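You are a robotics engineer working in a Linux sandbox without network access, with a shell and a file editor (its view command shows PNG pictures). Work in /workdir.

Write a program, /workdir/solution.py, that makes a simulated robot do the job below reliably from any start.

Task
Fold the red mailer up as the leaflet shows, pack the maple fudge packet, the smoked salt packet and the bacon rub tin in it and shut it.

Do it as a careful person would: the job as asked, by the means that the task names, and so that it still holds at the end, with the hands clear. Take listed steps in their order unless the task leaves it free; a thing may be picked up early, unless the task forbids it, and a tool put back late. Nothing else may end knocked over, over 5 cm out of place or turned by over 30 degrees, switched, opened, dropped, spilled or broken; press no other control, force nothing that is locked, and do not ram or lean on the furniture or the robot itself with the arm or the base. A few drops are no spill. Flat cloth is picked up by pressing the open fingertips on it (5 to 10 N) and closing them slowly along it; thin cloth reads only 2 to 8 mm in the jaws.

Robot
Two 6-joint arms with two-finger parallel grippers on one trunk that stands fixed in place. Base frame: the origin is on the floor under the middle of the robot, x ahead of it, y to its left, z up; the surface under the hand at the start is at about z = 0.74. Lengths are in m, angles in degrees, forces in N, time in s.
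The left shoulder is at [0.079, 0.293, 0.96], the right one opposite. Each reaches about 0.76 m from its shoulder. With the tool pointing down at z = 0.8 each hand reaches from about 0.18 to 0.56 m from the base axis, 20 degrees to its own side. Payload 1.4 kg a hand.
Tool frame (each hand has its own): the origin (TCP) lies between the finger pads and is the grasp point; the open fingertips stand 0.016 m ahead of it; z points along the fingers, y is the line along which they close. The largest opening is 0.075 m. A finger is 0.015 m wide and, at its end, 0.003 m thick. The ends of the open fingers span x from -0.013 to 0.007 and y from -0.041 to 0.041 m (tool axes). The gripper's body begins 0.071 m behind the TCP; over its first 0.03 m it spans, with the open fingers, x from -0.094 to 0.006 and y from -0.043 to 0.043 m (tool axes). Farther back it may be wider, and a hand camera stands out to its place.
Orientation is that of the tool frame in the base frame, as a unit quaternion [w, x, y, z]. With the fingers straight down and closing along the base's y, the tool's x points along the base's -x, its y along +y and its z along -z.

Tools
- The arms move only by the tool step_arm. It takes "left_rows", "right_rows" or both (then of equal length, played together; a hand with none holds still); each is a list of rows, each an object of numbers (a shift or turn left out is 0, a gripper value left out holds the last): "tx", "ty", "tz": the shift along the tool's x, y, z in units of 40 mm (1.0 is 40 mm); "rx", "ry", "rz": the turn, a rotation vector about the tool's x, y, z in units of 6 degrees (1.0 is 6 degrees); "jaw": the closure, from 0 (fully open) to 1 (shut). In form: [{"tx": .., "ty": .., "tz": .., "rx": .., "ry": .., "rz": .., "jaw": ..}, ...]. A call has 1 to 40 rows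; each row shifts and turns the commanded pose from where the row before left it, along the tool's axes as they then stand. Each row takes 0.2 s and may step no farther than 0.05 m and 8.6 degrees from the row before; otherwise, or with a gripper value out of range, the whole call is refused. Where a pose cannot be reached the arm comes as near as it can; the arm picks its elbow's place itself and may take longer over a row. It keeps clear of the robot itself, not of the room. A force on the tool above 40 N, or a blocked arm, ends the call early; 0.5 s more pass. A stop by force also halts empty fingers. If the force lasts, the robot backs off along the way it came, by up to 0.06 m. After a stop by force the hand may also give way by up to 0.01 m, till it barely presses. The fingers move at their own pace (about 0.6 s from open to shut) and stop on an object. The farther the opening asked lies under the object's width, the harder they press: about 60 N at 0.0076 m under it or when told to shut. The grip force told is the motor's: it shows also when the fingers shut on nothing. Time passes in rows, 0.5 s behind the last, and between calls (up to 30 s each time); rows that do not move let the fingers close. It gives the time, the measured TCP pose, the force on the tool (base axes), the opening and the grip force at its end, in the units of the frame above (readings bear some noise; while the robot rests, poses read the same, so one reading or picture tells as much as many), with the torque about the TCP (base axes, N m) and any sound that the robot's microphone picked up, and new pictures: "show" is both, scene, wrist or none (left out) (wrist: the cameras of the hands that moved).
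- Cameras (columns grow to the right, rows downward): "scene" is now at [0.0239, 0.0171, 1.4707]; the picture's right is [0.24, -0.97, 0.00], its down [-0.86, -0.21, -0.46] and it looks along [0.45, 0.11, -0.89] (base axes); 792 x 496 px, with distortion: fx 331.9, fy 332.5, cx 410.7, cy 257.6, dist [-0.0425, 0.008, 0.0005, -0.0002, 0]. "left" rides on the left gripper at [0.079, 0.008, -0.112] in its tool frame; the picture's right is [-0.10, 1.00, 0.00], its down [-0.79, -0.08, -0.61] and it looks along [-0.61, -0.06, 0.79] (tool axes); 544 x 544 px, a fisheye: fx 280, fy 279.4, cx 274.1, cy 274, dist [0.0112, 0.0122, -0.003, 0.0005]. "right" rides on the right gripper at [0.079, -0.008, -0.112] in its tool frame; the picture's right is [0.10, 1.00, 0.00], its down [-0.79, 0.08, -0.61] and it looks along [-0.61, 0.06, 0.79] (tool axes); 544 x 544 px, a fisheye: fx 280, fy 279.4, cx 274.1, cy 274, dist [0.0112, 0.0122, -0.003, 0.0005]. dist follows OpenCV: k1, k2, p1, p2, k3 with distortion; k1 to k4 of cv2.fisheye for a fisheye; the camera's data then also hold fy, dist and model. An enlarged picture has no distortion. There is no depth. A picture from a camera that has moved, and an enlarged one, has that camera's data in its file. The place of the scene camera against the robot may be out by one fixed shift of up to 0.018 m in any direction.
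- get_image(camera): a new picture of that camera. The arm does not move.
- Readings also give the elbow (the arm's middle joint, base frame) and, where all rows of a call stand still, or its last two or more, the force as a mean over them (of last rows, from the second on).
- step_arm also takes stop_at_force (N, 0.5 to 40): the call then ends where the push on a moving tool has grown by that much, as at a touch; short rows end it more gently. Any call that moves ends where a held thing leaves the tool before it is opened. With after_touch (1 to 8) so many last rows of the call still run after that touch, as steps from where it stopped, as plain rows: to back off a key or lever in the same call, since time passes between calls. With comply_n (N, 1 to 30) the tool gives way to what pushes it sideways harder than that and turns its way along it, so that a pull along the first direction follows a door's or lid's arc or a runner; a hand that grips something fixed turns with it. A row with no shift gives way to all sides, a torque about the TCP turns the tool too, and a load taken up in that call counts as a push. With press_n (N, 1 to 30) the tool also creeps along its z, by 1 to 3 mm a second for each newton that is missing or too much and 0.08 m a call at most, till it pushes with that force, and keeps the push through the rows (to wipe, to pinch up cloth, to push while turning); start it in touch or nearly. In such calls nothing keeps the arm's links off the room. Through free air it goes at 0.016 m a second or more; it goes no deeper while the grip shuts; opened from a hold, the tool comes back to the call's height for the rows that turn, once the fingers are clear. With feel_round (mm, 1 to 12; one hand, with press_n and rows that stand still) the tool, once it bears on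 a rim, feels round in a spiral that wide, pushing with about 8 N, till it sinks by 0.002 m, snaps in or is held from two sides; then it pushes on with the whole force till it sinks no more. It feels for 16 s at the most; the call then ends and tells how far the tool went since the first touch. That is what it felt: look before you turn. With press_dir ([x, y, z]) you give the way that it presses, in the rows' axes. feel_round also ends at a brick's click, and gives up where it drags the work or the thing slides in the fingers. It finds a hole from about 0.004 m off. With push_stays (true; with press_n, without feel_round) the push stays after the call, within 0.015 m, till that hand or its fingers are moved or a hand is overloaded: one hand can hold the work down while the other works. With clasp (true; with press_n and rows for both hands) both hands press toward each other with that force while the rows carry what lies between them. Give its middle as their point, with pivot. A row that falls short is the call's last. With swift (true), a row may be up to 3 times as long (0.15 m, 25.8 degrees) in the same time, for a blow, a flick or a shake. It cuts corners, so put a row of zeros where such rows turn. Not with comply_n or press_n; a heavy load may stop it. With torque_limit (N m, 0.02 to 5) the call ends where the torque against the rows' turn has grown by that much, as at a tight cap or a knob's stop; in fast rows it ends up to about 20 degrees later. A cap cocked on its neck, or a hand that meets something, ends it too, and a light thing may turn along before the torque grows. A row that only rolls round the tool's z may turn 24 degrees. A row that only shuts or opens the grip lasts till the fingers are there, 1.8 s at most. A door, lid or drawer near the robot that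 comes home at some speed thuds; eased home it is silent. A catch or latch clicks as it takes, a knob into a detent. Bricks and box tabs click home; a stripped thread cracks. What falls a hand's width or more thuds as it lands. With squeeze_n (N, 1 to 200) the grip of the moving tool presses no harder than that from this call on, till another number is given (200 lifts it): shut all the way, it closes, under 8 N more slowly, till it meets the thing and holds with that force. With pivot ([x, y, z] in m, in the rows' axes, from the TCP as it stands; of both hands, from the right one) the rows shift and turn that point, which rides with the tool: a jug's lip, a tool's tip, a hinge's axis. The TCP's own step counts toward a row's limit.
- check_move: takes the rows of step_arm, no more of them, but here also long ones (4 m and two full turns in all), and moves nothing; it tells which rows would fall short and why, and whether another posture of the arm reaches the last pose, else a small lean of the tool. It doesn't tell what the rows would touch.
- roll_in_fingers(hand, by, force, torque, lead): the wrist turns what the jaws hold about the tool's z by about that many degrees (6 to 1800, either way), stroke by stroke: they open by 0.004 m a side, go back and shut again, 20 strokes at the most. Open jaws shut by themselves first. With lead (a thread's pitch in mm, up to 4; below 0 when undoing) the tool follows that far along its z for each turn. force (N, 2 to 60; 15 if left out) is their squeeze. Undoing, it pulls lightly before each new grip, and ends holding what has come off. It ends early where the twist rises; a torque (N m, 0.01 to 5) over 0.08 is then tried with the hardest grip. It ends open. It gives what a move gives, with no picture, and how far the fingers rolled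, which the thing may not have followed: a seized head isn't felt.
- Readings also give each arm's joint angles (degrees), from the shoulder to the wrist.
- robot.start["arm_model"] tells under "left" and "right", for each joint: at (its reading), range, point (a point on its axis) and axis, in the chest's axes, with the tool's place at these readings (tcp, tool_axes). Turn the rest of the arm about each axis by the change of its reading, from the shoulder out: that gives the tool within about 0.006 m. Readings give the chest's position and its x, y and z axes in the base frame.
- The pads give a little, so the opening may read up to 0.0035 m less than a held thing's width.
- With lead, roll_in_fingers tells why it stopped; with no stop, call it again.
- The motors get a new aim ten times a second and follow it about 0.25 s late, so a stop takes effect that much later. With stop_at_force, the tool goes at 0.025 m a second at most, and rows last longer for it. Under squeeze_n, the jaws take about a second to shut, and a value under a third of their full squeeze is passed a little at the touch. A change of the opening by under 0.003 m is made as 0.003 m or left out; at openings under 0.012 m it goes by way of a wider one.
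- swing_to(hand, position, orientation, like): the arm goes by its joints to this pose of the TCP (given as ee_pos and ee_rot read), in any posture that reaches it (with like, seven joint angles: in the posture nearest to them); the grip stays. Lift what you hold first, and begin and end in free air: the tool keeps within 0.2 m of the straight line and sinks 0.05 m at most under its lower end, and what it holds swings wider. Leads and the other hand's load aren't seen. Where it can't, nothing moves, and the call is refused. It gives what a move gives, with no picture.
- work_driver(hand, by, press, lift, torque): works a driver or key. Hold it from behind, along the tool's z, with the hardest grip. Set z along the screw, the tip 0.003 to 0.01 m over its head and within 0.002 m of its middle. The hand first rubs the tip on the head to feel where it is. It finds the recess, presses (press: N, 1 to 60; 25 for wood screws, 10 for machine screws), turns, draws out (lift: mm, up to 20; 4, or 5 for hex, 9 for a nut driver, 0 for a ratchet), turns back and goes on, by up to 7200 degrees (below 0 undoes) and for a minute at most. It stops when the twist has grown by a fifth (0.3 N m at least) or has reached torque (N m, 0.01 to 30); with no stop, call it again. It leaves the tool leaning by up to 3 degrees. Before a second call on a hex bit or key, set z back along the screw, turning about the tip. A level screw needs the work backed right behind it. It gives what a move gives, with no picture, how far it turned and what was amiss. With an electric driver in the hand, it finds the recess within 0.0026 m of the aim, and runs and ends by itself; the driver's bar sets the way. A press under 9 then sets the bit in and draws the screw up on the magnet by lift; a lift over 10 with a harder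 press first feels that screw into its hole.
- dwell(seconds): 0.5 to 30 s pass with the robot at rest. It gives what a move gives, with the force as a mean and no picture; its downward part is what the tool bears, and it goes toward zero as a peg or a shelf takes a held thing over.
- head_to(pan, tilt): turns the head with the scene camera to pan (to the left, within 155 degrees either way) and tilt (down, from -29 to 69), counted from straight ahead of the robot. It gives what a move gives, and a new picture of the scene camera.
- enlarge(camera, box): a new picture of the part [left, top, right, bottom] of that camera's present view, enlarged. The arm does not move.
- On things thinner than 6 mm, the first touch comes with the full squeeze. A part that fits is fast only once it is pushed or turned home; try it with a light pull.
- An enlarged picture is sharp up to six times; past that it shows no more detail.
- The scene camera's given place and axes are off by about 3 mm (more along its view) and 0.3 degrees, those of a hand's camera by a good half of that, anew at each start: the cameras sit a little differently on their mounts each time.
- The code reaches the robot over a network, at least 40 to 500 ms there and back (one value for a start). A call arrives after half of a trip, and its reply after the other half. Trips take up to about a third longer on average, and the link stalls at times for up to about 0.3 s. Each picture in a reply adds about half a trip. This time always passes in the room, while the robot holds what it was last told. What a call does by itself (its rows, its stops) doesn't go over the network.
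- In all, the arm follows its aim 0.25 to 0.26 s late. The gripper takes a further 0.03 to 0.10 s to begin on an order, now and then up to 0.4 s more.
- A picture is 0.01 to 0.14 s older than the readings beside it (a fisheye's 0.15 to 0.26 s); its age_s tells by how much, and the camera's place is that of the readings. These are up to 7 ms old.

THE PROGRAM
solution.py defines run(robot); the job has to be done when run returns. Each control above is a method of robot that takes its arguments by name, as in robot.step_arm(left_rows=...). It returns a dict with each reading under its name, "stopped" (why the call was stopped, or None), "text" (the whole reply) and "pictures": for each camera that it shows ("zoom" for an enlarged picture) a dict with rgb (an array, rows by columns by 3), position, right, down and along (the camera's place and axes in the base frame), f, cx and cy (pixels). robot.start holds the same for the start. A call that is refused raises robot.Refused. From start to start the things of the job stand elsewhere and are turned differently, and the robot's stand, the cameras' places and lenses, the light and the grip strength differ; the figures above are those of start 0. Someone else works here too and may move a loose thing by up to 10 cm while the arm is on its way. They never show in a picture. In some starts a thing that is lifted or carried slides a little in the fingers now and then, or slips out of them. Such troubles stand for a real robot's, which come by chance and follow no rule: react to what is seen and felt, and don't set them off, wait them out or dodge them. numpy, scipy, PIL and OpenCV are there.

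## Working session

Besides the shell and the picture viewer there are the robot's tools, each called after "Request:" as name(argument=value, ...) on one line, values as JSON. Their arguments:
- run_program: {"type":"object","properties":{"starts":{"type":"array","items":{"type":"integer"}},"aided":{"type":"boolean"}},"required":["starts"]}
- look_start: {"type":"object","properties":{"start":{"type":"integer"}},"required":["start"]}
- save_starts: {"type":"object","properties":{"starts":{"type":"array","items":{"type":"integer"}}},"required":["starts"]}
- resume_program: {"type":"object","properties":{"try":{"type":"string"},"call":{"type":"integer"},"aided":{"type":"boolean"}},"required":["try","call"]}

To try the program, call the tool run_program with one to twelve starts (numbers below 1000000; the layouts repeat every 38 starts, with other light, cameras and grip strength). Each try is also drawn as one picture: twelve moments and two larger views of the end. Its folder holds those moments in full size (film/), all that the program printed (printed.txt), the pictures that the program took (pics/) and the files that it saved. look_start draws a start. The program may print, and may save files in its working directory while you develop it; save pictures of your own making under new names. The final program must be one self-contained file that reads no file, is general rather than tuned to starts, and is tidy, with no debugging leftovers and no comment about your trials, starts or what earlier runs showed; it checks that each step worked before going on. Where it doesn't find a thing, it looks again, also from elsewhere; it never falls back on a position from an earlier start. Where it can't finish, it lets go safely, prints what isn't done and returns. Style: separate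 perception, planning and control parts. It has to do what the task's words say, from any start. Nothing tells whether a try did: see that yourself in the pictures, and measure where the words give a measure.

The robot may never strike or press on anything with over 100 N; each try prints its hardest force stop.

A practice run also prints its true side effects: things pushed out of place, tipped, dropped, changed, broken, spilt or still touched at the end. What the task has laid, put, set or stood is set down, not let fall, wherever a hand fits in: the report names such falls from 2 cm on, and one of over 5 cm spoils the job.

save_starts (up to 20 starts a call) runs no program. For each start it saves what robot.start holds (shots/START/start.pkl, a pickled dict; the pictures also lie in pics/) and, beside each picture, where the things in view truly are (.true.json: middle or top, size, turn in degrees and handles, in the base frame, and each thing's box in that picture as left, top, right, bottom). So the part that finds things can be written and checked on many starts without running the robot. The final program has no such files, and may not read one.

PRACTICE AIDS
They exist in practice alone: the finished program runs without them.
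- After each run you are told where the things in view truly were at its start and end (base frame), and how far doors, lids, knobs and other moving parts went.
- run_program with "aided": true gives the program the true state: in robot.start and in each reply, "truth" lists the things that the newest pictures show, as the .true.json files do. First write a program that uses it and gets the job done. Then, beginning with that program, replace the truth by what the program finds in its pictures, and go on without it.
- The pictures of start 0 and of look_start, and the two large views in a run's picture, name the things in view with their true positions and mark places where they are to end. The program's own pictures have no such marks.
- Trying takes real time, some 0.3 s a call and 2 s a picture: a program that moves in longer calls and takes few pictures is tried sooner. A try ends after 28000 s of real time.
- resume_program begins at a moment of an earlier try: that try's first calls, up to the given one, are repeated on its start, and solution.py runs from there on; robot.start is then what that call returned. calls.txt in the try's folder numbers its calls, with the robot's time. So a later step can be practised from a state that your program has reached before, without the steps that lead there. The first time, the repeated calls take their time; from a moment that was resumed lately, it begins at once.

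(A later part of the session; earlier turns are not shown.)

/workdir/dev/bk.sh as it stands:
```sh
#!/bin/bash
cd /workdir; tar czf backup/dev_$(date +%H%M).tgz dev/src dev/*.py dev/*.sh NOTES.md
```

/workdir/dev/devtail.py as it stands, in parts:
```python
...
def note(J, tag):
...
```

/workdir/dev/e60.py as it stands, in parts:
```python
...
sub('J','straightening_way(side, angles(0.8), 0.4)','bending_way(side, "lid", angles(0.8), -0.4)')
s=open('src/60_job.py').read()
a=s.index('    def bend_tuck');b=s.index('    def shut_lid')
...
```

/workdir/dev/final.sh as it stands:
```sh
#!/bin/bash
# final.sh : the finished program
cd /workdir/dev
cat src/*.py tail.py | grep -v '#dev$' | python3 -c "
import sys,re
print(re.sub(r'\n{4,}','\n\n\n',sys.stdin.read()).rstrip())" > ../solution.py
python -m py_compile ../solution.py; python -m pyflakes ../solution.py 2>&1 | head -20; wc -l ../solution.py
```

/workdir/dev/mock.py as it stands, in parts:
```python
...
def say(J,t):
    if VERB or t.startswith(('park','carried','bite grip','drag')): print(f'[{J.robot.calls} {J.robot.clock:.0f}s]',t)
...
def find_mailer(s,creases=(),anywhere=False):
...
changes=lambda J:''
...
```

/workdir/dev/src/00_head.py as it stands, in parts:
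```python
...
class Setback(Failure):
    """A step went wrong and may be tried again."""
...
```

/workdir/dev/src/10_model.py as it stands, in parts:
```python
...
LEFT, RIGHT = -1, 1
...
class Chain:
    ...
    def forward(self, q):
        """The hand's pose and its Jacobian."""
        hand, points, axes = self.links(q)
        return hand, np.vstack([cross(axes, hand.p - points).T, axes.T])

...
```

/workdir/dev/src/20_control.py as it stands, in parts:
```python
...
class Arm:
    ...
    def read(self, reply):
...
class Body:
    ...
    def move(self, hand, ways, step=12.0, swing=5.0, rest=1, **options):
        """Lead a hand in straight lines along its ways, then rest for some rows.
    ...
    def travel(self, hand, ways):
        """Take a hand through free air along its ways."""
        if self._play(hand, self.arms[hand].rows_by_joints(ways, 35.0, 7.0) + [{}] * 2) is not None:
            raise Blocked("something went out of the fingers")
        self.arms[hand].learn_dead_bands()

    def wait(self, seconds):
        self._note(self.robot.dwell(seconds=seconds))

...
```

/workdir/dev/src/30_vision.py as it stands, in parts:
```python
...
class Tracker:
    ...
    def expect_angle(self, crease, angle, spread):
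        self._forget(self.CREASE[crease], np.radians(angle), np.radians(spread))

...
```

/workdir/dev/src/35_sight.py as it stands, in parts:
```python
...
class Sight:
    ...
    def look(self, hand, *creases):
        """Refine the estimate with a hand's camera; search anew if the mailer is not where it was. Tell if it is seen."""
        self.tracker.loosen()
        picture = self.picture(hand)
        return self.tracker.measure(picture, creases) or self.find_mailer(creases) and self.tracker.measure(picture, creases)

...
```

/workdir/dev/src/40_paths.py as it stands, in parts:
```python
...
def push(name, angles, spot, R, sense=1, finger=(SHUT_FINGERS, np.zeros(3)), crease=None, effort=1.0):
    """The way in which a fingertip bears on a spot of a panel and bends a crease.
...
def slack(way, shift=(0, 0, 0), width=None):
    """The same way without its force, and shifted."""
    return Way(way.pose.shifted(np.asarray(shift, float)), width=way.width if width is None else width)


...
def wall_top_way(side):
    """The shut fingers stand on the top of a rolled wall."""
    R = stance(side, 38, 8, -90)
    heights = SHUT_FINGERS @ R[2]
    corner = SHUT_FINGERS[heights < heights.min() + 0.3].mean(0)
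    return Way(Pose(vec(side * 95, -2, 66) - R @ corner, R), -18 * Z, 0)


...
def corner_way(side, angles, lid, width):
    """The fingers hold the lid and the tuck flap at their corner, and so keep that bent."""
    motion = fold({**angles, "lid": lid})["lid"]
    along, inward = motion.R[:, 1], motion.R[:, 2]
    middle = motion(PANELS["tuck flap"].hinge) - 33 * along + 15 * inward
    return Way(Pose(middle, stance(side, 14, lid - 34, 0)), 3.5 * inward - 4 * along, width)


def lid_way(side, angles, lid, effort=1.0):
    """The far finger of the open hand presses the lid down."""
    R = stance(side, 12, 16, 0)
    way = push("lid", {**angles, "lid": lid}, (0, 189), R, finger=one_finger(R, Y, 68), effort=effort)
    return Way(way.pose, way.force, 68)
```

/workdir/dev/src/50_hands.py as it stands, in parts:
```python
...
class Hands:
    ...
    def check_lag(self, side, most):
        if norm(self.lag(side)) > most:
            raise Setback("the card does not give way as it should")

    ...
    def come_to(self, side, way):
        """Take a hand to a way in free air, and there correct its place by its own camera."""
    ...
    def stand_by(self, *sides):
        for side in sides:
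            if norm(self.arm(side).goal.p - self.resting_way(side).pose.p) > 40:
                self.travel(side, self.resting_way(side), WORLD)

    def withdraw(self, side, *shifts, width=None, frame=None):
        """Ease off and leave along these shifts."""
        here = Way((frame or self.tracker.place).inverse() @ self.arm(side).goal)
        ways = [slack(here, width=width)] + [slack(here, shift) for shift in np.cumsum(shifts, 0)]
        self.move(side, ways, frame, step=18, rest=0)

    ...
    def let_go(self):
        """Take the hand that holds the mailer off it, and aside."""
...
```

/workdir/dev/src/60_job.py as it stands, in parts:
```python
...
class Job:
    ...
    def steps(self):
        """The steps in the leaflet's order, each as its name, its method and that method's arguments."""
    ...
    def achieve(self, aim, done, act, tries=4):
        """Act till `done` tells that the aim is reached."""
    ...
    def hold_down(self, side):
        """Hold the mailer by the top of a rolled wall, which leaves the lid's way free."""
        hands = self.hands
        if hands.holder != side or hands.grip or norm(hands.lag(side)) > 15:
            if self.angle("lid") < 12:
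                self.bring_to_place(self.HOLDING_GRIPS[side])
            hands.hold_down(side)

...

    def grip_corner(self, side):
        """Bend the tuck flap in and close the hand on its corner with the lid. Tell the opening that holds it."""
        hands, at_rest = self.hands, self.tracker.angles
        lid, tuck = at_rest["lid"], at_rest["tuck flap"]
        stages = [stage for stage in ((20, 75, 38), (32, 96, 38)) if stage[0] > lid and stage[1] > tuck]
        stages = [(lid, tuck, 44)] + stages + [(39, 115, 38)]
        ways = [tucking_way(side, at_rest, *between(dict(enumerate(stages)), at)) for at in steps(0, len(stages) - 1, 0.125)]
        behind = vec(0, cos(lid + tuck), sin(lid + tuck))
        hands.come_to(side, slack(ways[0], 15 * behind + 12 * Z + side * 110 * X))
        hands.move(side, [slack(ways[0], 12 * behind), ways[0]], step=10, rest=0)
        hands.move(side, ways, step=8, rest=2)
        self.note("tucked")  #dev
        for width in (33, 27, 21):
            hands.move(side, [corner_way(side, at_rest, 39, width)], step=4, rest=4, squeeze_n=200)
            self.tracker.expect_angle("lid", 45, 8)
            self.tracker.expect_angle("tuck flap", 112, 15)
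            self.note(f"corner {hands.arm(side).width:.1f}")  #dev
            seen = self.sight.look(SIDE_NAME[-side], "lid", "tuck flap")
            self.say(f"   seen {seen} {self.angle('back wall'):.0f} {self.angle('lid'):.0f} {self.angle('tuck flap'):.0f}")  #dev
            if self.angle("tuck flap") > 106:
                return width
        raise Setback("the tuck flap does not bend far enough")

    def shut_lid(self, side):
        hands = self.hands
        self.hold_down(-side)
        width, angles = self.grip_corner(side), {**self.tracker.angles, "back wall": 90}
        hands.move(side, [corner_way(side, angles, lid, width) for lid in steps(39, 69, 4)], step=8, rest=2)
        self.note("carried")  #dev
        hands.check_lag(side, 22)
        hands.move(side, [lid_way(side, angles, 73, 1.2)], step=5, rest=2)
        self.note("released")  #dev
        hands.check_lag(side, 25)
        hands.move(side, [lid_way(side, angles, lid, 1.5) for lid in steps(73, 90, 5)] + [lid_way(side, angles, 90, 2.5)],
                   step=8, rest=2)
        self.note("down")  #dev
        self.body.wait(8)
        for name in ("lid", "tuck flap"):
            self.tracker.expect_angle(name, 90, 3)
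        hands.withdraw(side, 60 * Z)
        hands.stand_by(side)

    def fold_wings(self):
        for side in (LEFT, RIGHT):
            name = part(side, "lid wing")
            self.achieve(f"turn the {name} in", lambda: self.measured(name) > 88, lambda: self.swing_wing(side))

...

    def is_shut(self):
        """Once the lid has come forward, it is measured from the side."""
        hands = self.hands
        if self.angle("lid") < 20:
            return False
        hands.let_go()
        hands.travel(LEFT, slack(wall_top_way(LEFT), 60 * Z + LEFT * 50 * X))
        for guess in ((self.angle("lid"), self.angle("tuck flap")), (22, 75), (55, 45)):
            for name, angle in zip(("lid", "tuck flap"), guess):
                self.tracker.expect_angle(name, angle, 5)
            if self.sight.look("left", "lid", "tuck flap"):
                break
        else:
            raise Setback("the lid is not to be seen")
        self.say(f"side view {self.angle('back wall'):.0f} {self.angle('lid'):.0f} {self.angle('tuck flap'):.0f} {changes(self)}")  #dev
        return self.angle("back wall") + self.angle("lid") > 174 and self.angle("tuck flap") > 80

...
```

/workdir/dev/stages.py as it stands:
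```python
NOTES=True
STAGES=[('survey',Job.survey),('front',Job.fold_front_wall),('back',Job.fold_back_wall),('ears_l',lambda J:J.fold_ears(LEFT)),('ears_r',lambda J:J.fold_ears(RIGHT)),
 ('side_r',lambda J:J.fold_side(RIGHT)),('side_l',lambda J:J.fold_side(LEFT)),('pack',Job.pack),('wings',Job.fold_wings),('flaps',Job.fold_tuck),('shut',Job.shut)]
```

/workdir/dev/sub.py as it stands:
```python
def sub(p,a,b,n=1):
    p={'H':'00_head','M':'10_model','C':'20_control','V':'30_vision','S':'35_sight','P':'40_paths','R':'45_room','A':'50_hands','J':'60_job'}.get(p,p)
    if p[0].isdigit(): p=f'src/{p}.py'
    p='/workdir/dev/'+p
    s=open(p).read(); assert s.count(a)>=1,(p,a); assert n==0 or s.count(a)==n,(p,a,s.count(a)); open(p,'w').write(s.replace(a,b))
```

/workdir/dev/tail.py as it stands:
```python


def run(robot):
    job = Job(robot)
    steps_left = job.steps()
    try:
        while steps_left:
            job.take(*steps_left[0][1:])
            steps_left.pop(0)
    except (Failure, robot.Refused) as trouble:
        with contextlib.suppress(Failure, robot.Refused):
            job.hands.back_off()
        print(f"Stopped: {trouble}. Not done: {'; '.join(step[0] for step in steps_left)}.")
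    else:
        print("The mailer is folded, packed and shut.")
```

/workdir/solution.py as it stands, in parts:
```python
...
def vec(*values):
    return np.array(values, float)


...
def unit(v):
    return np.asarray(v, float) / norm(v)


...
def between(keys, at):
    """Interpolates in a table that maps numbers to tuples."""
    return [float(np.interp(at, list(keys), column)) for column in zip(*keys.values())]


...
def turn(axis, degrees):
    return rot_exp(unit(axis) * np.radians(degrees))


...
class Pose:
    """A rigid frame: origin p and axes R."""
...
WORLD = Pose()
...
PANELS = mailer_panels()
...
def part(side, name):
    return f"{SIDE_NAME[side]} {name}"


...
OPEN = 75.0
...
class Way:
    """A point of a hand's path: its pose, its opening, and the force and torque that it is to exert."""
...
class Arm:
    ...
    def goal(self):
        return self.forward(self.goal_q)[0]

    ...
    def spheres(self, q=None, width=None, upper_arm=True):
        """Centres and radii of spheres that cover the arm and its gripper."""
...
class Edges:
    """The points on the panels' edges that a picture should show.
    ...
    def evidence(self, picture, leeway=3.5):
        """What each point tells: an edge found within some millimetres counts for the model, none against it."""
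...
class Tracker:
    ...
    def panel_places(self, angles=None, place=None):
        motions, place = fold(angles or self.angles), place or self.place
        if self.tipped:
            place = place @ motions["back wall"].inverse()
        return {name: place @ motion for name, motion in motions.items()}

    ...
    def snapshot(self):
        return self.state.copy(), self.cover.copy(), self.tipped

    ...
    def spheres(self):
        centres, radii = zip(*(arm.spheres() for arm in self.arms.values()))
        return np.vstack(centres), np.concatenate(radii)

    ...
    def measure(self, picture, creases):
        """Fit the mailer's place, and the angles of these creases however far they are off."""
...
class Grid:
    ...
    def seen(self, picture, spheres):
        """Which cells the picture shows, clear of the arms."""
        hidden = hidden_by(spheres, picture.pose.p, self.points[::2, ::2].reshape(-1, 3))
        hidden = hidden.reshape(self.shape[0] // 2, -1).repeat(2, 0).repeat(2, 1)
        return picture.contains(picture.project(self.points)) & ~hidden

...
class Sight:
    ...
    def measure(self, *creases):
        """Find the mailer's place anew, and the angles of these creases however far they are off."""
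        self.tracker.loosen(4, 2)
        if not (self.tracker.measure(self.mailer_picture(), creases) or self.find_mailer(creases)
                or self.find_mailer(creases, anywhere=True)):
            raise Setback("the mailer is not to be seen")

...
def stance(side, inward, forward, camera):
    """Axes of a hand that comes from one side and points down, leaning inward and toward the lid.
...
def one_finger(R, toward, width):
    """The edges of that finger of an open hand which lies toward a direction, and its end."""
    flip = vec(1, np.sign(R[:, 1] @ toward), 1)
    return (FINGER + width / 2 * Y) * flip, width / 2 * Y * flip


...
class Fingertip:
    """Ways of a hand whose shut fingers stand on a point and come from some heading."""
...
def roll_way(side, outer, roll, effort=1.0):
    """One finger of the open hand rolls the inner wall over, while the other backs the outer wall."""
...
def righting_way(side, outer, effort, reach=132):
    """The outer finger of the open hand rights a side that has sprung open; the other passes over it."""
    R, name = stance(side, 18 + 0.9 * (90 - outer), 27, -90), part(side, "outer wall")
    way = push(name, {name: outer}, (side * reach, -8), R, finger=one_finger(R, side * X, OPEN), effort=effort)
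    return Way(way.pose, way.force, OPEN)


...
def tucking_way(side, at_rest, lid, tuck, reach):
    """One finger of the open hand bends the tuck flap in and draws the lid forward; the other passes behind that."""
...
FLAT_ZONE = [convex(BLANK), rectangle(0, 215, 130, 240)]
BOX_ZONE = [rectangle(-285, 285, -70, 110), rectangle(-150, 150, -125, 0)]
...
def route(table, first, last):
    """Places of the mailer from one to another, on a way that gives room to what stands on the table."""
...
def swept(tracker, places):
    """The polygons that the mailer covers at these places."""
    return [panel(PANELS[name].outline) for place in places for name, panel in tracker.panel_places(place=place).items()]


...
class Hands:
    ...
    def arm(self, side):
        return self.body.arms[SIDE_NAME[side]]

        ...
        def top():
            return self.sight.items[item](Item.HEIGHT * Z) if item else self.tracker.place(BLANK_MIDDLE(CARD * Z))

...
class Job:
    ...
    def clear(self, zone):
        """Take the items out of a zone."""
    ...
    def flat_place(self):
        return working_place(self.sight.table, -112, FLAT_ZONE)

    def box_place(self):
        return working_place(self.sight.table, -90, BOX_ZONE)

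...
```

```bash
cd /workdir/dev; python - <<'E'
from sub import sub
import re
s=open('src/60_job.py').read()
a=s.index('    def grip_corner('); b=s.index('    def fold_wings(')
old=s[a:b]
new=old.replace('''        for width in (33, 27, 21):
''','''        for width, enough in ((33, 110), (27, 108), (21, 104)):
''').replace('self.angle("tuck flap") > 106','self.angle("tuck flap") > enough')
new=new[:new.index('    def shut_lid(')]+'''    def lower_lid(self, side):
        """Lead the tuck flap in behind the front wall, and leave one finger on the lid."""
        hands = self.hands
        self.hold_down(-side)
        width, angles = self.grip_corner(side), {**self.tracker.angles, "back wall": 90}
        hands.move(side, [corner_way(side, angles, lid, width) for lid in steps(39, 69, 4)], step=8, rest=2)
        self.note("carried")  #dev
        self.tracker.expect_angle("lid", 82, 6)
        self.tracker.expect_angle("tuck flap", 97, 6)
        hands.check_lag(side, 32)
        hands.move(side, [lid_way(side, 73, 1.2)], step=5, rest=2)
        self.note("released")  #dev
        hands.check_lag(side, 32)

    def press_lid(self, side):
        hands = self.hands
        hands.move(side, [lid_way(side, lid, 1.5) for lid in steps(73, 90, 3)] + [lid_way(side, 90, 2.5)], step=8, rest=2)
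        self.note("down")  #dev
        self.body.wait(8)
        for name in ("lid", "tuck flap"):
            self.tracker.expect_angle(name, 90, 3)
        hands.withdraw(side, 60 * Z)
        hands.stand_by(side)

'''
s=s[:a]+new+s[b:]
a=s.index('    def is_shut(')
s=s[:a]+'''    def measure_lid(self):
        """Measure the lid from the side, once it has come forward."""
        hands = self.hands
        hands.let_go()
        hands.travel(LEFT, slack(wall_top_way(LEFT), 60 * Z + LEFT * 50 * X))
        for guess in ((self.angle("lid"), self.angle("tuck flap")), (22, 75), (55, 45)):
            for name, angle in zip(("lid", "tuck flap"), guess):
                self.tracker.expect_angle(name, angle, 5)
            if self.sight.look("left", "lid", "tuck flap"):
                self.say(f"side view {self.angle('back wall'):.0f} {self.angle('lid'):.0f} {self.angle('tuck flap'):.0f} {changes(self)}")  #dev
                return
        raise Setback("the lid is not to be seen")

    def shut(self):
        hands, pressed = self.hands, False

        def is_tucked(gap):
            return self.angle("back wall") + self.angle("lid") > 180 - gap and self.angle("tuck flap") > 80

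        def is_shut():
            if self.angle("lid") > 20:
                self.measure_lid()
            return pressed and is_tucked(6)

        def act():
            nonlocal pressed
            pressed = False
            if is_tucked(14):
                hands.stand_by(LEFT)
                hands.come_to(RIGHT, slack(lid_way(RIGHT, 73, 0), 40 * Z))
            else:
                self.lower_lid(RIGHT)
            self.press_lid(RIGHT)
            pressed = True

        self.achieve("shut the lid", is_shut, act, 5)
        hands.stand_by(LEFT, RIGHT)
'''
open('src/60_job.py','w').write(s)
sub('P','''def lid_way(side, angles, lid, effort=1.0):''','''def lid_way(side, lid, effort):''')
sub('P','''push("lid", {**angles, "lid": lid}, (0, 189)''','''push("lid", {"back wall": 90, "lid": lid}, (0, 189)''')
E
grep -n "def fold" -A14 src/10_model.py; cat src/35_sight.py; cat mock.py | head -80
```

```text
75:def fold(angles):
76-    """For each panel, the motion that takes it from the flat blank to its folded place."""
77-    motions = {"bottom": Pose()}
78-    for name in CREASES:
79-        panel, angle = PANELS[name], angles.get(name, 0.0)
80-        motions[name] = motions[panel.parent]
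81-        if angle:
82-            motions[name] = motions[name] @ Pose.hinged(panel.hinge, panel.axis, angle)
83-    return motions
84-
85-
86-class Item:
87-    """A thing to be packed. Its frame lies under its middle, with x along its length."""
88-
89-    HEIGHT = 18.0
class Grid:
    """Square cells on a level plane; the rows run along x and the columns along y."""

    def __init__(self, origin, shape, cell, height=0.0):
        self.origin, self.shape, self.cell, self.height = np.asarray(origin, float), shape, cell, height
        rows, columns = np.indices(shape)
        self.points = np.dstack([origin[0] + cell * rows, origin[1] + cell * columns, np.full(shape, height)])

    def cells(self, points):
        """The rows and columns of the cells nearest to these points."""
        index = np.round((points[..., :2] - self.origin) / self.cell).astype(int)
        return tuple(np.moveaxis(np.clip(index, 0, np.array(self.shape) - 1), -1, 0))

    def mask(self, polygons):
        mask = np.zeros(self.shape, np.uint8)
        for polygon in polygons:
            corners = (polygon[:, :2] - self.origin) / self.cell
            cv2.fillPoly(mask, [np.round(corners[:, ::-1] * 16).astype(np.int32)], 1, shift=4)
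        return mask

    def shadow(self, eye, points):
        """Where the eye sees these points on the plane."""
        return eye + (points - eye) * ((eye[2] - self.height) / (eye[2] - points[:, 2:]))

    def view(self, picture, image):
        return picture.sample(image, picture.project(self.points))

    def seen(self, picture, spheres):
        """Which cells the picture shows, clear of the arms."""
        hidden = hidden_by(spheres, picture.pose.p, self.points[::2, ::2].reshape(-1, 3))
        hidden = hidden.reshape(self.shape[0] // 2, -1).repeat(2, 0).repeat(2, 1)
        return picture.contains(picture.project(self.points)) & ~hidden

    def distances(self, mask):
        """How far each cell lies from the mask."""
        return cv2.distanceTransform((mask == 0).astype(np.uint8), cv2.DIST_L2, 5).clip(0, 1000) * self.cell


BENCH = Grid((-100, -800), (290, 400), 4.0)


def disc(radius):
    return cv2.getStructuringElement(cv2.MORPH_ELLIPSE, (2 * radius + 1, 2 * radius + 1))


def convex(points):
    """The corners of the convex hull of these points, going by x and y."""
    return points[cv2.convexHull(points[:, :2].astype(np.float32), returnPoints=False)[:, 0]]


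def mailer_mask(grid, eye, places):
    """The cells that the mailer's panels at these places hide from the eye."""
    outlines = [place(PANELS[name].outline) for name, place in places.items()]
    return cv2.morphologyEx(grid.mask([grid.shadow(eye, outline) for outline in outlines]), cv2.MORPH_CLOSE, disc(1))


def item_mask(grid, eye, item, place):
    """The cells that an item hides from the eye."""
    corners = place(np.vstack([item.outline, item.outline + Item.HEIGHT * Z]))
    return grid.mask([convex(grid.shadow(eye, corners))])


def match_mailer(picture, tracker, around, swings, radius):
    """Where the mailer's outline, turned by one of the swings, best fits the red in a picture."""
    evidence = np.where(BENCH.view(picture, picture.redness) > RED, 1, -1) * BENCH.seen(picture, tracker.spheres())
    best = (-1.0, around)
    for swing in swings:
        place = Pose.flat(*around.p[:2], around.yaw + swing)
        inside = mailer_mask(BENCH, picture.pose.p, tracker.panel_places(place=place))
        fringe = cv2.dilate(inside, disc(5))
        left, top, width, height = cv2.boundingRect(fringe)
        template = (2.0 * inside - fringe)[top:top + height, left:left + width]
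        scores = cv2.matchTemplate(evidence.astype(np.float32), template.astype(np.float32), cv2.TM_CCORR) / fringe.sum()
        rows, columns = np.indices(scores.shape)
        scores[np.hypot(rows - top, columns - left) * BENCH.cell > radius] = -1
        _, score, _, (column, row) = cv2.minMaxLoc(scores)
        if score > best[0]:
            best = (score, place.shifted(BENCH.cell * vec(row - top, column - left, 0)))
    return best[1]


def tints(colours):
    """The red and the blue of colours against their green, as logarithms."""
    logs = np.log(colours + 10)
    return logs[..., [0, 2]] - logs[..., [1]]


def contrast(image):
    return np.sqrt((np.array(np.gradient(image, axis=(0, 1))) ** 2).sum((0, 3)))


def table_tint(colours):
    """The tint that this light and camera give to the grey of the table."""
    tint = tints(colours[colours.sum(-1) > 120])
    tint = tint[np.linalg.norm(tint, axis=-1) < 0.35]
    return np.median(tint, 0) if len(tint) else np.zeros(2)


def item_evidence(colours, grey, item):
    """From 0 to 1, how far each colour leans from grey toward the item's."""
    tint = tints(colours) - grey
    along = tint @ unit(item.tint)
    match = np.clip((along / (np.linalg.norm(tint, axis=-1) + 1e-6) - 0.8) / 0.1, 0, 1)
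    return (match * np.clip((along - 0.05) / (0.3 * norm(item.tint)), 0, 1)).astype(np.float32)


def item_sightings(picture, spheres, item, region):
    """The points of a region that look most like the item, each with the table's tint."""
    colours, seen = BENCH.view(picture, picture.rgb), BENCH.seen(picture, spheres)
    grey, eye = table_tint(colours[seen & region]), picture.pose.p
    evidence = item_evidence(colours, grey, item) * seen
    ring = disc(17).astype(np.float32)
    ring[3:-3, 3:-3] -= disc(14)
    score = cv2.blur(evidence, (9, 9)) - 2 * cv2.filter2D(evidence, -1, ring / ring.sum())
    score = cv2.blur(score, (3, 3)) * region
    for _ in range(2):
        _, best, _, (column, row) = cv2.minMaxLoc(score)
        if best > 0.1:
            point = BENCH.points[row, column]
            yield point + (eye - point) * vec(1, 1, 0) * Item.HEIGHT / 2 / eye[2], grey
        cv2.circle(score, (column, row), 15, 0, -1)


def fit_item(picture, spheres, item, near, grey=None, radius=24):
    """The item's place within a radius of a point, from its tint and the rim of its top, and how well that fits."""
    half = 52 + radius
    grid = Grid(near[:2] - half, (2 * half, 2 * half), 1.0, near[2] + Item.HEIGHT)
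    colours, seen = grid.view(picture, picture.rgb), grid.seen(picture, spheres)
    if seen.mean() < 0.2:
        return Pose(near), 0.0
    evidence = (2 * item_evidence(colours, table_tint(colours[seen]) if grey is None else grey, item) - 0.6) * seen
    edges = np.tanh(contrast(cv2.GaussianBlur(np.log(colours + 20), (0, 0), 1.0)) / 0.15) * seen

    def best_of(yaws):
        fits = []
        for yaw in yaws:
            place, core = Pose(near, turn(Z, yaw)), np.s_[radius:-radius, radius:-radius]
            body, top = item_mask(grid, picture.pose.p, item, place), grid.mask([place(item.outline)])
            rim = cv2.morphologyEx(top, cv2.MORPH_GRADIENT, disc(1))
            layers = (evidence, (2.0 * body - cv2.dilate(body, disc(4))) / body.sum()), (edges, rim / rim.sum())
            scores = sum(cv2.matchTemplate(image.astype(np.float32), template[core].astype(np.float32), cv2.TM_CCORR)
                         for image, template in layers)
            _, score, _, (column, row) = cv2.minMaxLoc(scores)
            fits.append((score, place.shifted(vec(row - radius, column - radius, 0))))
        return max(fits, key=lambda fit: fit[0])

    score, place = best_of([0] if item.round else range(0, 180, 8))
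    if not item.round:
        score, place = best_of(place.yaw + np.arange(-6, 6.1, 1.5))
    return place, score


class Table:
    """Where the table top is, and what stands on it besides the things of the job."""

    ROBOT_EDGE = 195.0

    def __init__(self, picture, spheres, covered):
        """`covered` marks the cells that the mailer hides."""
        colours = BENCH.view(picture, picture.rgb)
        seen = BENCH.seen(picture, spheres) & (BENCH.points[..., 0] > self.ROBOT_EDGE)
        logs, covered = np.log(colours + 20), cv2.dilate(covered, disc(3))
        shore = (cv2.dilate(covered, disc(7)) > covered) & seen
        grey = np.linalg.norm(tints(colours) - table_tint(colours[shore]), axis=2) < 0.16
        even = cv2.morphologyEx((seen & grey & (contrast(logs) < 0.09)).astype(np.uint8), cv2.MORPH_OPEN, disc(2))
        count, patches = cv2.connectedComponents(even, connectivity=4)
        brightness, bare = logs.mean(2), np.zeros(BENCH.shape, np.uint8)
        usual = np.median(brightness[shore & (even > 0)])
        for patch in (patches == label for label in range(1, count)):
            if (patch & shore).sum() > 30 and abs(np.median(brightness[patch & shore]) - usual) < 0.3:
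                bare[patch] = 1
        self.top = BENCH.mask([convex(BENCH.points[bare > 0])])
        clear = cv2.morphologyEx(bare | covered, cv2.MORPH_CLOSE, disc(3))
        things = cv2.morphologyEx(self.top & ~clear & seen, cv2.MORPH_OPEN, disc(10))
        self.things = cv2.dilate(things, disc(5)) & self.top & ~clear
        self._from_things, self._from_edge = BENCH.distances(self.things), BENCH.distances(1 - self.top)

    def room(self, points):
        """How far these points lie from the things that stand on the table."""
        return self._from_things[BENCH.cells(points)]

    def support(self, points):
        """How far these points lie inside the table's edge."""
        return self._from_edge[BENCH.cells(points)]


class Sight:
    """Takes the pictures and keeps the estimates of the mailer, the items and the table."""

    def __init__(self, robot, arms):
        self.robot, self.tracker = robot, Tracker(arms)
        self.overview, self.table, self.items = None, None, {}

    def picture(self, camera):
        picture = Picture(camera, self.robot.get_image(camera=camera)["pictures"][camera])
        self.tracker.place_camera(picture)
        if camera == "scene":
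            self.overview = picture
        return picture

    def close_up(self, points, margin=10):
        """An enlarged picture of the scene around these points."""
        self.tracker.place_camera(self.overview)
        pixels, size = self.overview.project(points), self.overview.size
        low, high = pixels.min(0) - margin, pixels.max(0) + margin
        half = size / 2 * np.clip(((high - low) / size).max(), 1 / 6, 1)
        middle = np.clip((low + high) / 2, half, size - half)
        box = [int(v) for v in (*(middle - half), *(middle + half))]
        picture = Picture("scene", self.robot.enlarge(camera="scene", box=box)["pictures"]["zoom"])
        self.tracker.place_camera(picture)
        return picture

    def mailer_picture(self):
        places = self.tracker.panel_places()
        return self.close_up(np.vstack([place(PANELS[name].outline) for name, place in places.items()]), 16)

    def find_mailer(self, creases=(), anywhere=False):
        """Search for the mailer, around its last place or on the whole table. Some creases may have moved."""
        picture, tracker = self.picture("scene"), self.tracker
        before = tracker.snapshot()
        place, span, radius = (Pose.flat(400, 0, 0), 180, 450) if anywhere else (tracker.place, 48, 140)
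        for swings in (np.arange(-span, span + 1, 6), np.arange(-6, 7, 2), np.arange(-2, 3)):
            place = match_mailer(picture, tracker, place, swings, radius)
        tracker.expect_place(place, 10, 3)
        if tracker.fit(picture, tracker.steady(creases)):
            tracker.loosen(6, 2)
            if tracker.measure(self.mailer_picture(), creases):
                return True
        tracker.restore(before)
        tracker.place_camera(picture)
        return False

    def look(self, hand, *creases):
        """Refine the estimate with a hand's camera; search anew if the mailer is not where it was. Tell if it is seen."""
        self.tracker.loosen()
        picture = self.picture(hand)
        return self.tracker.measure(picture, creases) or self.find_mailer(creases) and self.tracker.measure(picture, creases)

    def measure(self, *creases):
        """Find the mailer's place anew, and the angles of these creases however far they are off."""
        self.tracker.loosen(4, 2)
        if not (self.tracker.measure(self.mailer_picture(), creases) or self.find_mailer(creases)
                or self.find_mailer(creases, anywhere=True)):
            raise Setback("the mailer is not to be seen")

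    def map_table(self):
        tracker, picture = self.tracker, self.overview
        tracker.place_camera(picture)
        self.table = Table(picture, tracker.spheres(), mailer_mask(BENCH, picture.pose.p, tracker.panel_places()))

    def find_item(self, item, picture):
        """Search the table for an item, as far as a picture shows it."""
        spheres, region = self.tracker.spheres(), cv2.dilate(self.table.top, disc(3)) & ~self.table.things
        for near, grey in item_sightings(picture, spheres, item, region > 0):
            closer = self.close_up(near + 70 * np.array([X, -X, Y, -Y]), 0) if picture.camera == "scene" else picture
            place, score = fit_item(closer, spheres, item, near, grey)
            if score > 0.95:
                self.items[item] = place
                return True
        self.items.pop(item, None)
        return False

    def check_item(self, item, picture, radius=24):
        """Refine an item's place with a picture, if that shows it where it was."""
        place, score = fit_item(picture, self.tracker.spheres(), item, self.items[item].p, None, radius)
        if score > 0.65:
            self.items[item] = place
        return score > 0.65


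"""kinematic dry run: the world does what the program expects.  python mock.py layouts..."""
import sys,glob,pickle,json,time,traceback
for _f in sorted(glob.glob('/workdir/dev/src/*.py')): exec(compile(open(_f).read(),_f,'exec'))
np.set_printoptions(precision=0,suppress=True,linewidth=200)
def truth_of(n):
    o={}
    for f in glob.glob(f'/workdir/shots/{n}/pics/*.true.json'):
        j=json.load(open(f))
        for t in (j if isinstance(j,list) else j['things']): o[t['name']]=t
    return o
VERB=len(sys.argv)==2
def where(): return '>'.join(f.name for f in traceback.extract_stack() if f.name not in('achieve','__init__') and (hasattr(Job,f.name) or hasattr(Hands,f.name)))[-50:]
class Mock:
    def __init__(s,n): s.start=pickle.load(open(f'/workdir/shots/{n}/start.pkl','rb'));s.T=truth_of(n);s.n=int(n);s.clock=0;s.calls=0;s.held={};s.low=(99,'')
    def reply(s):
        r=dict(stopped=None,text='');w=where();s.calls+=1
        for h,a in J.body.arms.items():
            p=a.chain.forward(a.goal_q)[0]@Pose(-16*Z);x,y,z,ww=Rotation.from_matrix(p.R).as_quat()
            r[f'{h}_ee_pos']=(p.p+740*Z)/1000;r[f'{h}_ee_rot']=[ww,x,y,z];q=np.zeros(7);q[Chain.JOINTS]=np.degrees(a.goal_q);r[f'{h}_joint angles']=q
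            wd=max(a.width_sent,2.2)
            for i,pl in J.sight.items.items():
                if a.width_sent<1 and 'pick_up' in w and norm(pl.p-a.goal.p)<25: s.held[h]=i
            if a.width_sent>1: s.held.pop(h,None)
            if h in s.held: wd=s.held[h].width-1.5
            r[f'{h}_width']=wd/1000;r[f'{h}_contact_force']=[0,0,0]
            if a.load[2]<-9 and 'seat_tabs' in w: r['text']='heard click click'
            if 'squeeze_wall' in w and a.width_sent<1: r[f'{h}_width']=.0085
        return r
    def step_arm(s,**k):
        s.clock+=.2*max(len(k.get('left_rows',[])),len(k.get('right_rows',[])))+.8;return s.reply()
    def dwell(s,seconds): s.clock+=seconds;return s.reply()
    def head_to(s,**k): pass
def say(J,t):
    if VERB or t.startswith(('park','carried','bite grip','drag')): print(f'[{J.robot.calls} {J.robot.clock:.0f}s]',t)
Job.say=say;Job.item_note=lambda J,t:None;Job.note=lambda J,t:None
_solve=Arm.solve;MISSED={}
def solve(s,pose,q=None):
    q,m=_solve(s,pose,q)
    if m>3 and sys._getframe(1).f_code.co_name.startswith('rows') and m>MISSED.get(where(),0)+10: MISSED[where()]=m;print('   MISS',s.name,round(m),pose.p.round(),np.degrees(q).round(),where())
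    return q,m
Arm.solve=solve
def find_mailer(s,creases=(),anywhere=False):
    m=J.robot.T['red mailer'];s.overview=Picture('scene',J.robot.start['pictures']['scene']);tr=s.tracker
    tr.expect_place(Pose.flat(m['centre'][0]*1000,m['centre'][1]*1000,m['yaw']),5,2)
    a={h:Arm(h,J.robot.start) for h in HANDS};t=Tracker(a);t.restore(tr.snapshot());t.fit(s.overview)
    s.table=Table(s.overview,t.spheres(),mailer_mask(BENCH,s.overview.pose.p,t.panel_places()))
    fs=[f for f in sorted(glob.glob('/workdir/runs/05[3-9]*/c_survey.pkl')+glob.glob('/workdir/runs/0[6-9]*/c_survey.pkl')) if int(f.split('start')[1].split('/')[0])%38==J.robot.n]
    if fs: vars(s.table).update(pickle.load(open(fs[-1],'rb'))['table'])
    else: print('   (no survey)')
    for i in ITEMS:
        m=J.robot.T.get(i.name)
        s.items[i]=Pose.flat(m['centre'][0]*1000,m['centre'][1]*1000,m['yaw']) if m else Pose.flat(450,-400+130*ITEMS.index(i)*0+800*(i is FUDGE),0)
    return True
Sight.find_mailer=find_mailer;Sight.map_table=lambda s:None
for f in('picture','look','measure','close_up'): setattr(Sight,f,lambda s,*a,**k:True)
Sight.find_item=Sight.check_item=lambda s,*a,**k:True
_drag=Hands.drag
def drag(s,item,shift):
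    say(J,f'drag {item and item.name} by {shift}');_drag(s,item,shift)
    if item: s.sight.items[item]=s.sight.items[item].shifted(shift)
    else: s.tracker.expect_place(s.tracker.place.shifted(shift*.8),5,2)
changes=lambda J:''
Hands.drag=drag
try: exec(open('/workdir/dev/mock_extra.py').read())
except FileNotFoundError: pass
exec(open('/workdir/dev/stages.py').read())
for n in sys.argv[1:]:
    print('####',n);J=Job(Mock(n));t=time.time();MISSED.clear()
    try:
        for name,f in STAGES: f(J)
    except Failure as e: print('FAILURE',e)
    except Exception: traceback.print_exc(file=sys.stdout)
    print(f'end {J.robot.calls} calls {J.robot.clock:.0f}s cpu {time.time()-t:.0f}')
```

```bash
cd /workdir/dev; timeout 200 python mock.py 30 13 2>&1 | tail -12; grep -n '.\{121,\}' src/*.py | grep -v '#dev$' | cut -c1-175
```

```text
   journey left 2 -2 [21. 19.]
   journey left 1 -6 [ 42. 170.]
   journey right 2 -2 [21. 20.]
   journey right 1 -5 [ 42. 170.]
[227 702s] park smoked salt packet [234. 370.   0.] -137 -> [428. 352.   0.] 155
   journey left 1 -2 [23. 23.]
   journey left 2 -2 [21. 17.]
   journey left 1 -2 [ 43. 170.]
   journey left 1 -1 [170.  12.]
   journey left 1 -2 [ 26. 170.]
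   hold_down [-0.  0.  0.]
end 298 calls 921s cpu 8
src/30_vision.py:360:                fits.append((Edges(picture, self.panel_places(), self.spheres()).evidence(picture).sum(), self.snapshot()))
src/35_sight.py:73:        scores = cv2.matchTemplate(evidence.astype(np.float32), template.astype(np.float32), cv2.TM_CCORR) / fringe.sum()
src/35_sight.py:234:        """Refine the estimate with a hand's camera; search anew if the mailer is not where it was. Tell if it is seen."""
src/35_sight.py:237:        return self.tracker.measure(picture, creases) or self.find_mailer(creases) and self.tracker.measure(picture, creases)
src/40_paths.py:88:        return Way(Pose(self.HINGE + rolled @ vec(self.x, 0, height or self.height), rolled @ self.R), -down * Z, width, torque)
src/40_paths.py:106:    return [Fingertip(*option) for option in itertools.product((LEFT, RIGHT), range(0, 360, 30), (10, 35, 58), (-90, 90))]
src/40_paths.py:167:    way = push(part(side, "inner wall"), angles, (side * (168 + reach), -8), R, finger=one_finger(R, -side * X, width), effort=effort)
src/45_room.py:98:    return [panel(PANELS[name].outline) for place in places for name, panel in tracker.panel_places(place=place).items()]
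src/50_hands.py:68:                    self.withdraw(side, -35 * arm.goal.R[:, 2], 45 * unit(Z - arm.goal.R[:, 2]), width=width, frame=WORLD)
src/50_hands.py:82:        """Slide an item, or without one the flat mailer, with a fingertip on its top. The shift is in the world's frame."""
src/60_job.py:80:                hands.travel(side, Way(Pose((x, -side * y, 220), turn(Z, -90) @ stance(side, 0, 15, -90)), width=OPEN), WORLD)
src/60_job.py:124:        zone = swept(self.tracker, route(self.sight.table, self.tracker.place, goal)) + list(map(self.box_place(), BOX_ZONE))
src/60_job.py:235:            return push(name, {"back wall": angle, name: 20 + 0.7 * wing}, (112 - 0.9 * wing, 186), R, crease="back wall")
src/60_job.py:270:        for name, angle in (("back wall", 86), ("front wall", 75), ("lid", 5), ("left back ear", -12), ("right back ear", -12)):
src/60_job.py:350:        stages = {0: (self.angle("back wall"), self.angle("lid")), 1: (97, 1.7 * np.clip(self.angle("lid"), -10, 0) - 20)}
src/60_job.py:379:        return self.angle(part(side, "outer wall")), self.angle(part(side, "wall top")) + self.angle(part(side, "inner wall"))
src/60_job.py:408:            ways += [roll_way(side, *between({0: (outer, roll, 0), 1: (90, 100, 0.7)}, share)) for share in steps(0, 1, 0.2)]
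src/60_job.py:412:            ways = [righting_way(side, *between({0: (min(outer, 70), 0), 1: (90, 1)}, share)) for share in steps(0, 1, 0.2)]
src/60_job.py:584:        ways = [tucking_way(side, at_rest, *between(dict(enumerate(stages)), at)) for at in steps(0, len(stages) - 1, 0.125)]
src/60_job.py:617:        hands.move(side, [lid_way(side, lid, 1.5) for lid in steps(73, 90, 3)] + [lid_way(side, 90, 2.5)], step=8, rest=2)
```

```bash
cd /workdir/dev; cat src/00_head.py | sed -n 1,75p; sed -n 1,110p src/10_model.py
```

```text
"""Folds the red mailer, packs the two packets and the tin in it and shuts it.

Lengths are in millimetres, angles in degrees and forces in newtons. The world frame is the
robot's base frame, lifted to the table top. The mailer's frame lies under the middle of its
bottom, with x to the right, y toward the lid and z up. A hand's frame is the tool frame, moved
to the ends of the fingers.
"""
import contextlib
import itertools
import re

import cv2
import numpy as np
from scipy.spatial import cKDTree
from scipy.spatial.transform import Rotation

HANDS = ("left", "right")
TABLE_HEIGHT = 740.0
X, Y, Z = np.eye(3)


class Failure(Exception):
    """The job cannot be finished."""


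class Setback(Failure):
    """A step went wrong and may be tried again."""


# ==========================================================================================
# Geometry
# ==========================================================================================

def vec(*values):
    return np.array(values, float)


def norm(v):
    return float(np.linalg.norm(v))


def unit(v):
    return np.asarray(v, float) / norm(v)


def sin(degrees):
    return np.sin(np.radians(degrees))


def cos(degrees):
    return np.cos(np.radians(degrees))


def tan(degrees):
    return np.tan(np.radians(degrees))


def wrap(degrees):
    return (degrees + 180.0) % 360.0 - 180.0


def bearing(v):
    return float(np.degrees(np.arctan2(v[1], v[0])))


def steps(first, last, size):
    """Values from first to last, at most `size` apart."""
    return np.linspace(first, last, int(abs(last - first) / size + 0.999) + 1)


def between(keys, at):
    """Interpolates in a table that maps numbers to tuples."""
    return [float(np.interp(at, list(keys), column)) for column in zip(*keys.values())]


# ==========================================================================================
# Models of the mailer and of the robot
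# ==========================================================================================

CARD = 2.6
CREASE_TORQUE = 1.8  # N mm for each mm of a crease that is being bent
LEFT, RIGHT = -1, 1
SIDE_NAME = {LEFT: "left", RIGHT: "right"}


class Panel:
    """A stiff part of the blank: its outline as it lies flat, and the crease that carries it."""

    def __init__(self, parent, hinge, outward, outline):
        self.parent = parent
        self.hinge = vec(*hinge, CARD / 2)
        self.outward = vec(*outward, 0)
        self.axis = cross(self.outward, Z)
        outline = np.array(outline, float)
        if np.sum(outline[:, 0] * np.roll(outline[:, 1], -1) - outline[:, 1] * np.roll(outline[:, 0], -1)) < 0:
            outline = outline[::-1]
        self.outline = np.c_[outline, np.full(len(outline), CARD / 2)]
        self.torque = CREASE_TORQUE * np.ptp(self.outline @ self.axis)


def mailer_panels():
    """The panels of the blank, each after the one that it hangs on."""
    def across(half):
        return half + [(-x, y) for x, y in half[::-1] if x]

    def along(half):
        return half + [(x, -y) for x, y in half[::-1]]

    panels = {
        "bottom": Panel(None, (0, 0), (1, 0), across([(98.3, -56.5), (98.3, 56.5)])),
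        "front wall": Panel("bottom", (0, -56.5), (0, -1), across(
            [(0, -108.5), (6, -110.5), (9.5, -115), (10, -119), (95.3, -119), (95.3, -56.5)])),
        "back wall": Panel("bottom", (0, 56.5), (0, 1), across([(95.3, 56.5), (95.3, 119.6)])),
        "lid": Panel("back wall", (0, 119.6), (0, 1), across([(87.6, 119.6), (87.6, 229.3)])),
        "tuck flap": Panel("lid", (0, 229.3), (0, 1), across(
            [(82.7, 229.3), (82.7, 263), (81, 271.5), (76.3, 278.7), (69, 283.5), (60.7, 285.2)])),
    }
    ear = [(95, 59.5), (143.5, 59.5), (147.5, 63.5), (147.5, 101.7), (122.5, 115.3), (95, 117.3)]
    wing = [(87.3, 121.5), (97, 123), (106, 127.5), (115, 134), (124, 143.5), (141.3, 168),
            (141.3, 203), (87.3, 222)]
    right_half = {
        "front ear": ("front wall", (95, -88), [(x, -y) for x, y in ear]),
        "back ear": ("back wall", (95, 88), ear),
        "outer wall": ("bottom", (98.3, 0), along([(98.3, 58), (161.4, 58)])),
        "wall top": ("outer wall", (161.4, 0), along([(161.4, 54), (168.1, 54)])),
        "inner wall": ("wall top", (168.1, 0), along([(168.1, 53.7), (230.4, 50.8)])),
        "lid wing": ("lid", (87.3, 175), wing),
    }
    for side, prefix in SIDE_NAME.items():
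        for name, (parent, hinge, outline) in right_half.items():
            parent = f"{prefix} {parent}" if parent in right_half else parent
            panels[f"{prefix} {name}"] = Panel(parent, (side * hinge[0], hinge[1]), (side, 0),
                                               [(side * x, y) for x, y in outline])
    return panels


PANELS = mailer_panels()
CREASES = [name for name in PANELS if name != "bottom"]


def part(side, name):
    return f"{SIDE_NAME[side]} {name}"


def hangs_on(name, creases):
    """Whether one of these creases carries the panel."""
    return name is not None and (name in creases or hangs_on(PANELS[name].parent, creases))


def fold(angles):
    """For each panel, the motion that takes it from the flat blank to its folded place."""
    motions = {"bottom": Pose()}
    for name in CREASES:
        panel, angle = PANELS[name], angles.get(name, 0.0)
        motions[name] = motions[panel.parent]
        if angle:
            motions[name] = motions[name] @ Pose.hinged(panel.hinge, panel.axis, angle)
    return motions


class Item:
    """A thing to be packed. Its frame lies under its middle, with x along its length."""

    HEIGHT = 18.0

    def __init__(self, name, length, width, tint):
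        self.name, self.length, self.width, self.tint = name, length, width, vec(*tint)
        self.round = length == width
        if self.round:
            corners = [(cos(angle), sin(angle), 0) for angle in range(0, 360, 15)]
        else:
            corners = [(1, 1, 0), (-1, 1, 0), (-1, -1, 0), (1, -1, 0)]
        self.outline = np.array(corners) * vec(length / 2, width / 2, 0)

    def nearest_alike(self, place, other):
        """The same place, counted so that it is turned least against the other."""
        swing = 0 if self.round else (place.yaw - other.yaw + 90) % 180 - 90
        return Pose(place.p, turn(Z, other.yaw + swing))


FUDGE = Item("maple fudge packet", 78, 40, (0.3, -1.5))
SALT = Item("smoked salt packet", 66, 40, (-0.45, 0.45))
TIN = Item("bacon rub tin", 49, 49, (-0.6, -0.35))
ITEMS = (FUDGE, SALT, TIN)
```

```bash
cd /workdir/dev; python - <<'E'
from sub import sub
sub('V','''                fits.append((Edges(picture, self.panel_places(), self.spheres()).evidence(picture).sum(), self.snapshot()))''','''                edges = Edges(picture, self.panel_places(), self.spheres())
                fits.append((edges.evidence(picture).sum(), self.snapshot()))''')
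sub('S','''        scores = cv2.matchTemplate(evidence.astype(np.float32), template.astype(np.float32), cv2.TM_CCORR) / fringe.sum()
''','''        scores = correlation(evidence, template) / fringe.sum()
''')
sub('S','''            scores = sum(cv2.matchTemplate(image.astype(np.float32), template[core].astype(np.float32), cv2.TM_CCORR)
                         for image, template in layers)
''','''            scores = sum(correlation(image, template[core]) for image, template in layers)
''')
sub('S','''def convex(points):''','''def correlation(image, template):
    return cv2.matchTemplate(image.astype(np.float32), template.astype(np.float32), cv2.TM_CCORR)


def convex(points):''')
sub('S','''        """Refine the estimate with a hand's camera; search anew if the mailer is not where it was. Tell if it is seen."""''','''        """Refine the estimate with a hand's camera, and search anew if that fails. Tell if the mailer is seen."""''')
sub('S','''        return self.tracker.measure(picture, creases) or self.find_mailer(creases) and self.tracker.measure(picture, creases)''','''        if self.tracker.measure(picture, creases):
            return True
        return self.find_mailer(creases) and self.tracker.measure(picture, creases)''')
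sub('P','''        return Way(Pose(self.HINGE + rolled @ vec(self.x, 0, height or self.height), rolled @ self.R), -down * Z, width, torque)''','''        point = self.HINGE + rolled @ vec(self.x, 0, height or self.height)
        return Way(Pose(point, rolled @ self.R), -down * Z, width, torque)''')
sub('P','''    return [Fingertip(*option) for option in itertools.product((LEFT, RIGHT), range(0, 360, 30), (10, 35, 58), (-90, 90))]''','''    options = itertools.product((LEFT, RIGHT), range(0, 360, 30), (10, 35, 58), (-90, 90))
    return [Fingertip(*option) for option in options]''')
sub('P','''    way = push(part(side, "inner wall"), angles, (side * (168 + reach), -8), R, finger=one_finger(R, -side * X, width), effort=effort)''','''    spot, finger = (side * (168 + reach), -8), one_finger(R, -side * X, width)
    way = push(part(side, "inner wall"), angles, spot, R, finger=finger, effort=effort)''')
sub('R','''    return [panel(PANELS[name].outline) for place in places for name, panel in tracker.panel_places(place=place).items()]''','''    return [panel(PANELS[name].outline) for place in places
            for name, panel in tracker.panel_places(place=place).items()]''')
sub('A','''                    self.withdraw(side, -35 * arm.goal.R[:, 2], 45 * unit(Z - arm.goal.R[:, 2]), width=width, frame=WORLD)''','''                    backward = -arm.goal.R[:, 2]
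                    self.withdraw(side, 35 * backward, 45 * unit(Z + backward), width=width, frame=WORLD)''')
sub('A','''        """Slide an item, or without one the flat mailer, with a fingertip on its top. The shift is in the world's frame."""''','''        """Slide an item, or without one the flat mailer, with a fingertip by a shift in the world's frame."""''')
sub('J','''                hands.travel(side, Way(Pose((x, -side * y, 220), turn(Z, -90) @ stance(side, 0, 15, -90)), width=OPEN), WORLD)''','''                lookout = Pose((x, -side * y, 220), turn(Z, -90) @ stance(side, 0, 15, -90))
                hands.travel(side, Way(lookout, width=OPEN), WORLD)''')
sub('J','''        zone = swept(self.tracker, route(self.sight.table, self.tracker.place, goal)) + list(map(self.box_place(), BOX_ZONE))
        self.clear(zone + list(map(self.flat_place(), FLAT_ZONE)) if self.angle("back wall") < 60 else zone)''','''        zone = swept(self.tracker, route(self.sight.table, self.tracker.place, goal))
        zone += map(self.box_place(), BOX_ZONE)
        if self.angle("back wall") < 60:
            zone += map(self.flat_place(), FLAT_ZONE)
        self.clear(zone)''')
sub('J','''            return push(name, {"back wall": angle, name: 20 + 0.7 * wing}, (112 - 0.9 * wing, 186), R, crease="back wall")''','''            angles = {"back wall": angle, name: 20 + 0.7 * wing}
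            return push(name, angles, (112 - 0.9 * wing, 186), R, crease="back wall")''')
sub('J','''        for name, angle in (("back wall", 86), ("front wall", 75), ("lid", 5), ("left back ear", -12), ("right back ear", -12)):''','''        for name, angle in (("back wall", 86), ("front wall", 75), ("lid", 5),
                            ("left back ear", -12), ("right back ear", -12)):''')
sub('J','''        stages = {0: (self.angle("back wall"), self.angle("lid")), 1: (97, 1.7 * np.clip(self.angle("lid"), -10, 0) - 20)}''','''        lid = self.angle("lid")
        stages = {0: (self.angle("back wall"), lid), 1: (97, 1.7 * np.clip(lid, -10, 0) - 20)}''')
sub('J','''        return self.angle(part(side, "outer wall")), self.angle(part(side, "wall top")) + self.angle(part(side, "inner wall"))''','''        outer, top, inner = (self.angle(part(side, name)) for name in ("outer wall", "wall top", "inner wall"))
        return outer, top + inner''')
sub('J','''            ways += [roll_way(side, *between({0: (outer, roll, 0), 1: (90, 100, 0.7)}, share)) for share in steps(0, 1, 0.2)]''','''            ways += [roll_way(side, *stage) for stage in np.linspace((outer, roll, 0), (90, 100, 0.7), 6)]''')
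sub('J','''            ways = [righting_way(side, *between({0: (min(outer, 70), 0), 1: (90, 1)}, share)) for share in steps(0, 1, 0.2)]''','''            ways = [righting_way(side, *stage) for stage in np.linspace((min(outer, 70), 0), (90, 1), 6)]''')
sub('J','''        ways = [tucking_way(side, at_rest, *between(dict(enumerate(stages)), at)) for at in steps(0, len(stages) - 1, 0.125)]''','''        ways = [tucking_way(side, at_rest, *between(dict(enumerate(stages)), at))
                for at in steps(0, len(stages) - 1, 0.125)]''')
sub('J','''        hands.move(side, [lid_way(side, lid, 1.5) for lid in steps(73, 90, 3)] + [lid_way(side, 90, 2.5)], step=8, rest=2)''','''        ways = [lid_way(side, lid, 1.5) for lid in steps(73, 90, 3)]
        hands.move(side, ways + [lid_way(side, 90, 2.5)], step=8, rest=2)''')
E
timeout 200 python mock.py 30 13 5 2>&1 | grep -v journey | tail -22; ./final.sh; grep -c '.\{121,\}' ../solution.py; grep -n "say(\|note(\|truth\|variant" ../solution.py | head; ./bk.sh
```

```text
[55 160s] carried 1 32 2 to [400.   0.   0.] -112
[93 311s] carried 1 50 4 to [400.   0.   0.] -90
   hold_down [0. 0. 0.]
end 285 calls 881s cpu 8
#### 13
[2 7s] park bacon rub tin [ 471. -278.    0.] 58 -> [ 428. -344.    0.] 150
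[11 33s] bite grip -1 -70 ease 19 R[-10.   0.  -3.]
[39 126s] carried -1 32 13 to [400.  -0.   0.] -112
[46 144s] carried 1 32 2 to [400.   0.   0.] -112
[84 295s] carried 1 50 4 to [400.   0.   0.] -90
[194 611s] drag maple fudge packet by [81. 39.  0.]
[198 628s] park maple fudge packet [297. 288.   0.] -173 -> [428. 352.   0.] 180
[227 702s] park smoked salt packet [234. 370.   0.] -137 -> [428. 352.   0.] 155
   hold_down [-0.  0.  0.]
end 298 calls 921s cpu 8
#### 5
[2 6s] bite grip -1 -70 ease 19 R[-10.   0.  -3.]
[30 97s] carried -1 -32 10 to [400.  -0.   0.] -112
[37 114s] carried 1 32 2 to [400.   0.   0.] -112
[75 265s] carried 1 50 4 to [400.   0.   0.] -90
   hold_down [0. 0. 0.]
end 267 calls 835s cpu 8
python3.13: No module named pyflakes
2511 ../solution.py
0
546:        self._note(self.robot.dwell(seconds=seconds))
552:            self._note(reply)
568:            self._note(self.robot.swing_to(hand=hand, position=reply[f"{hand}_ee_pos"],
581:    def _note(self, reply):
```

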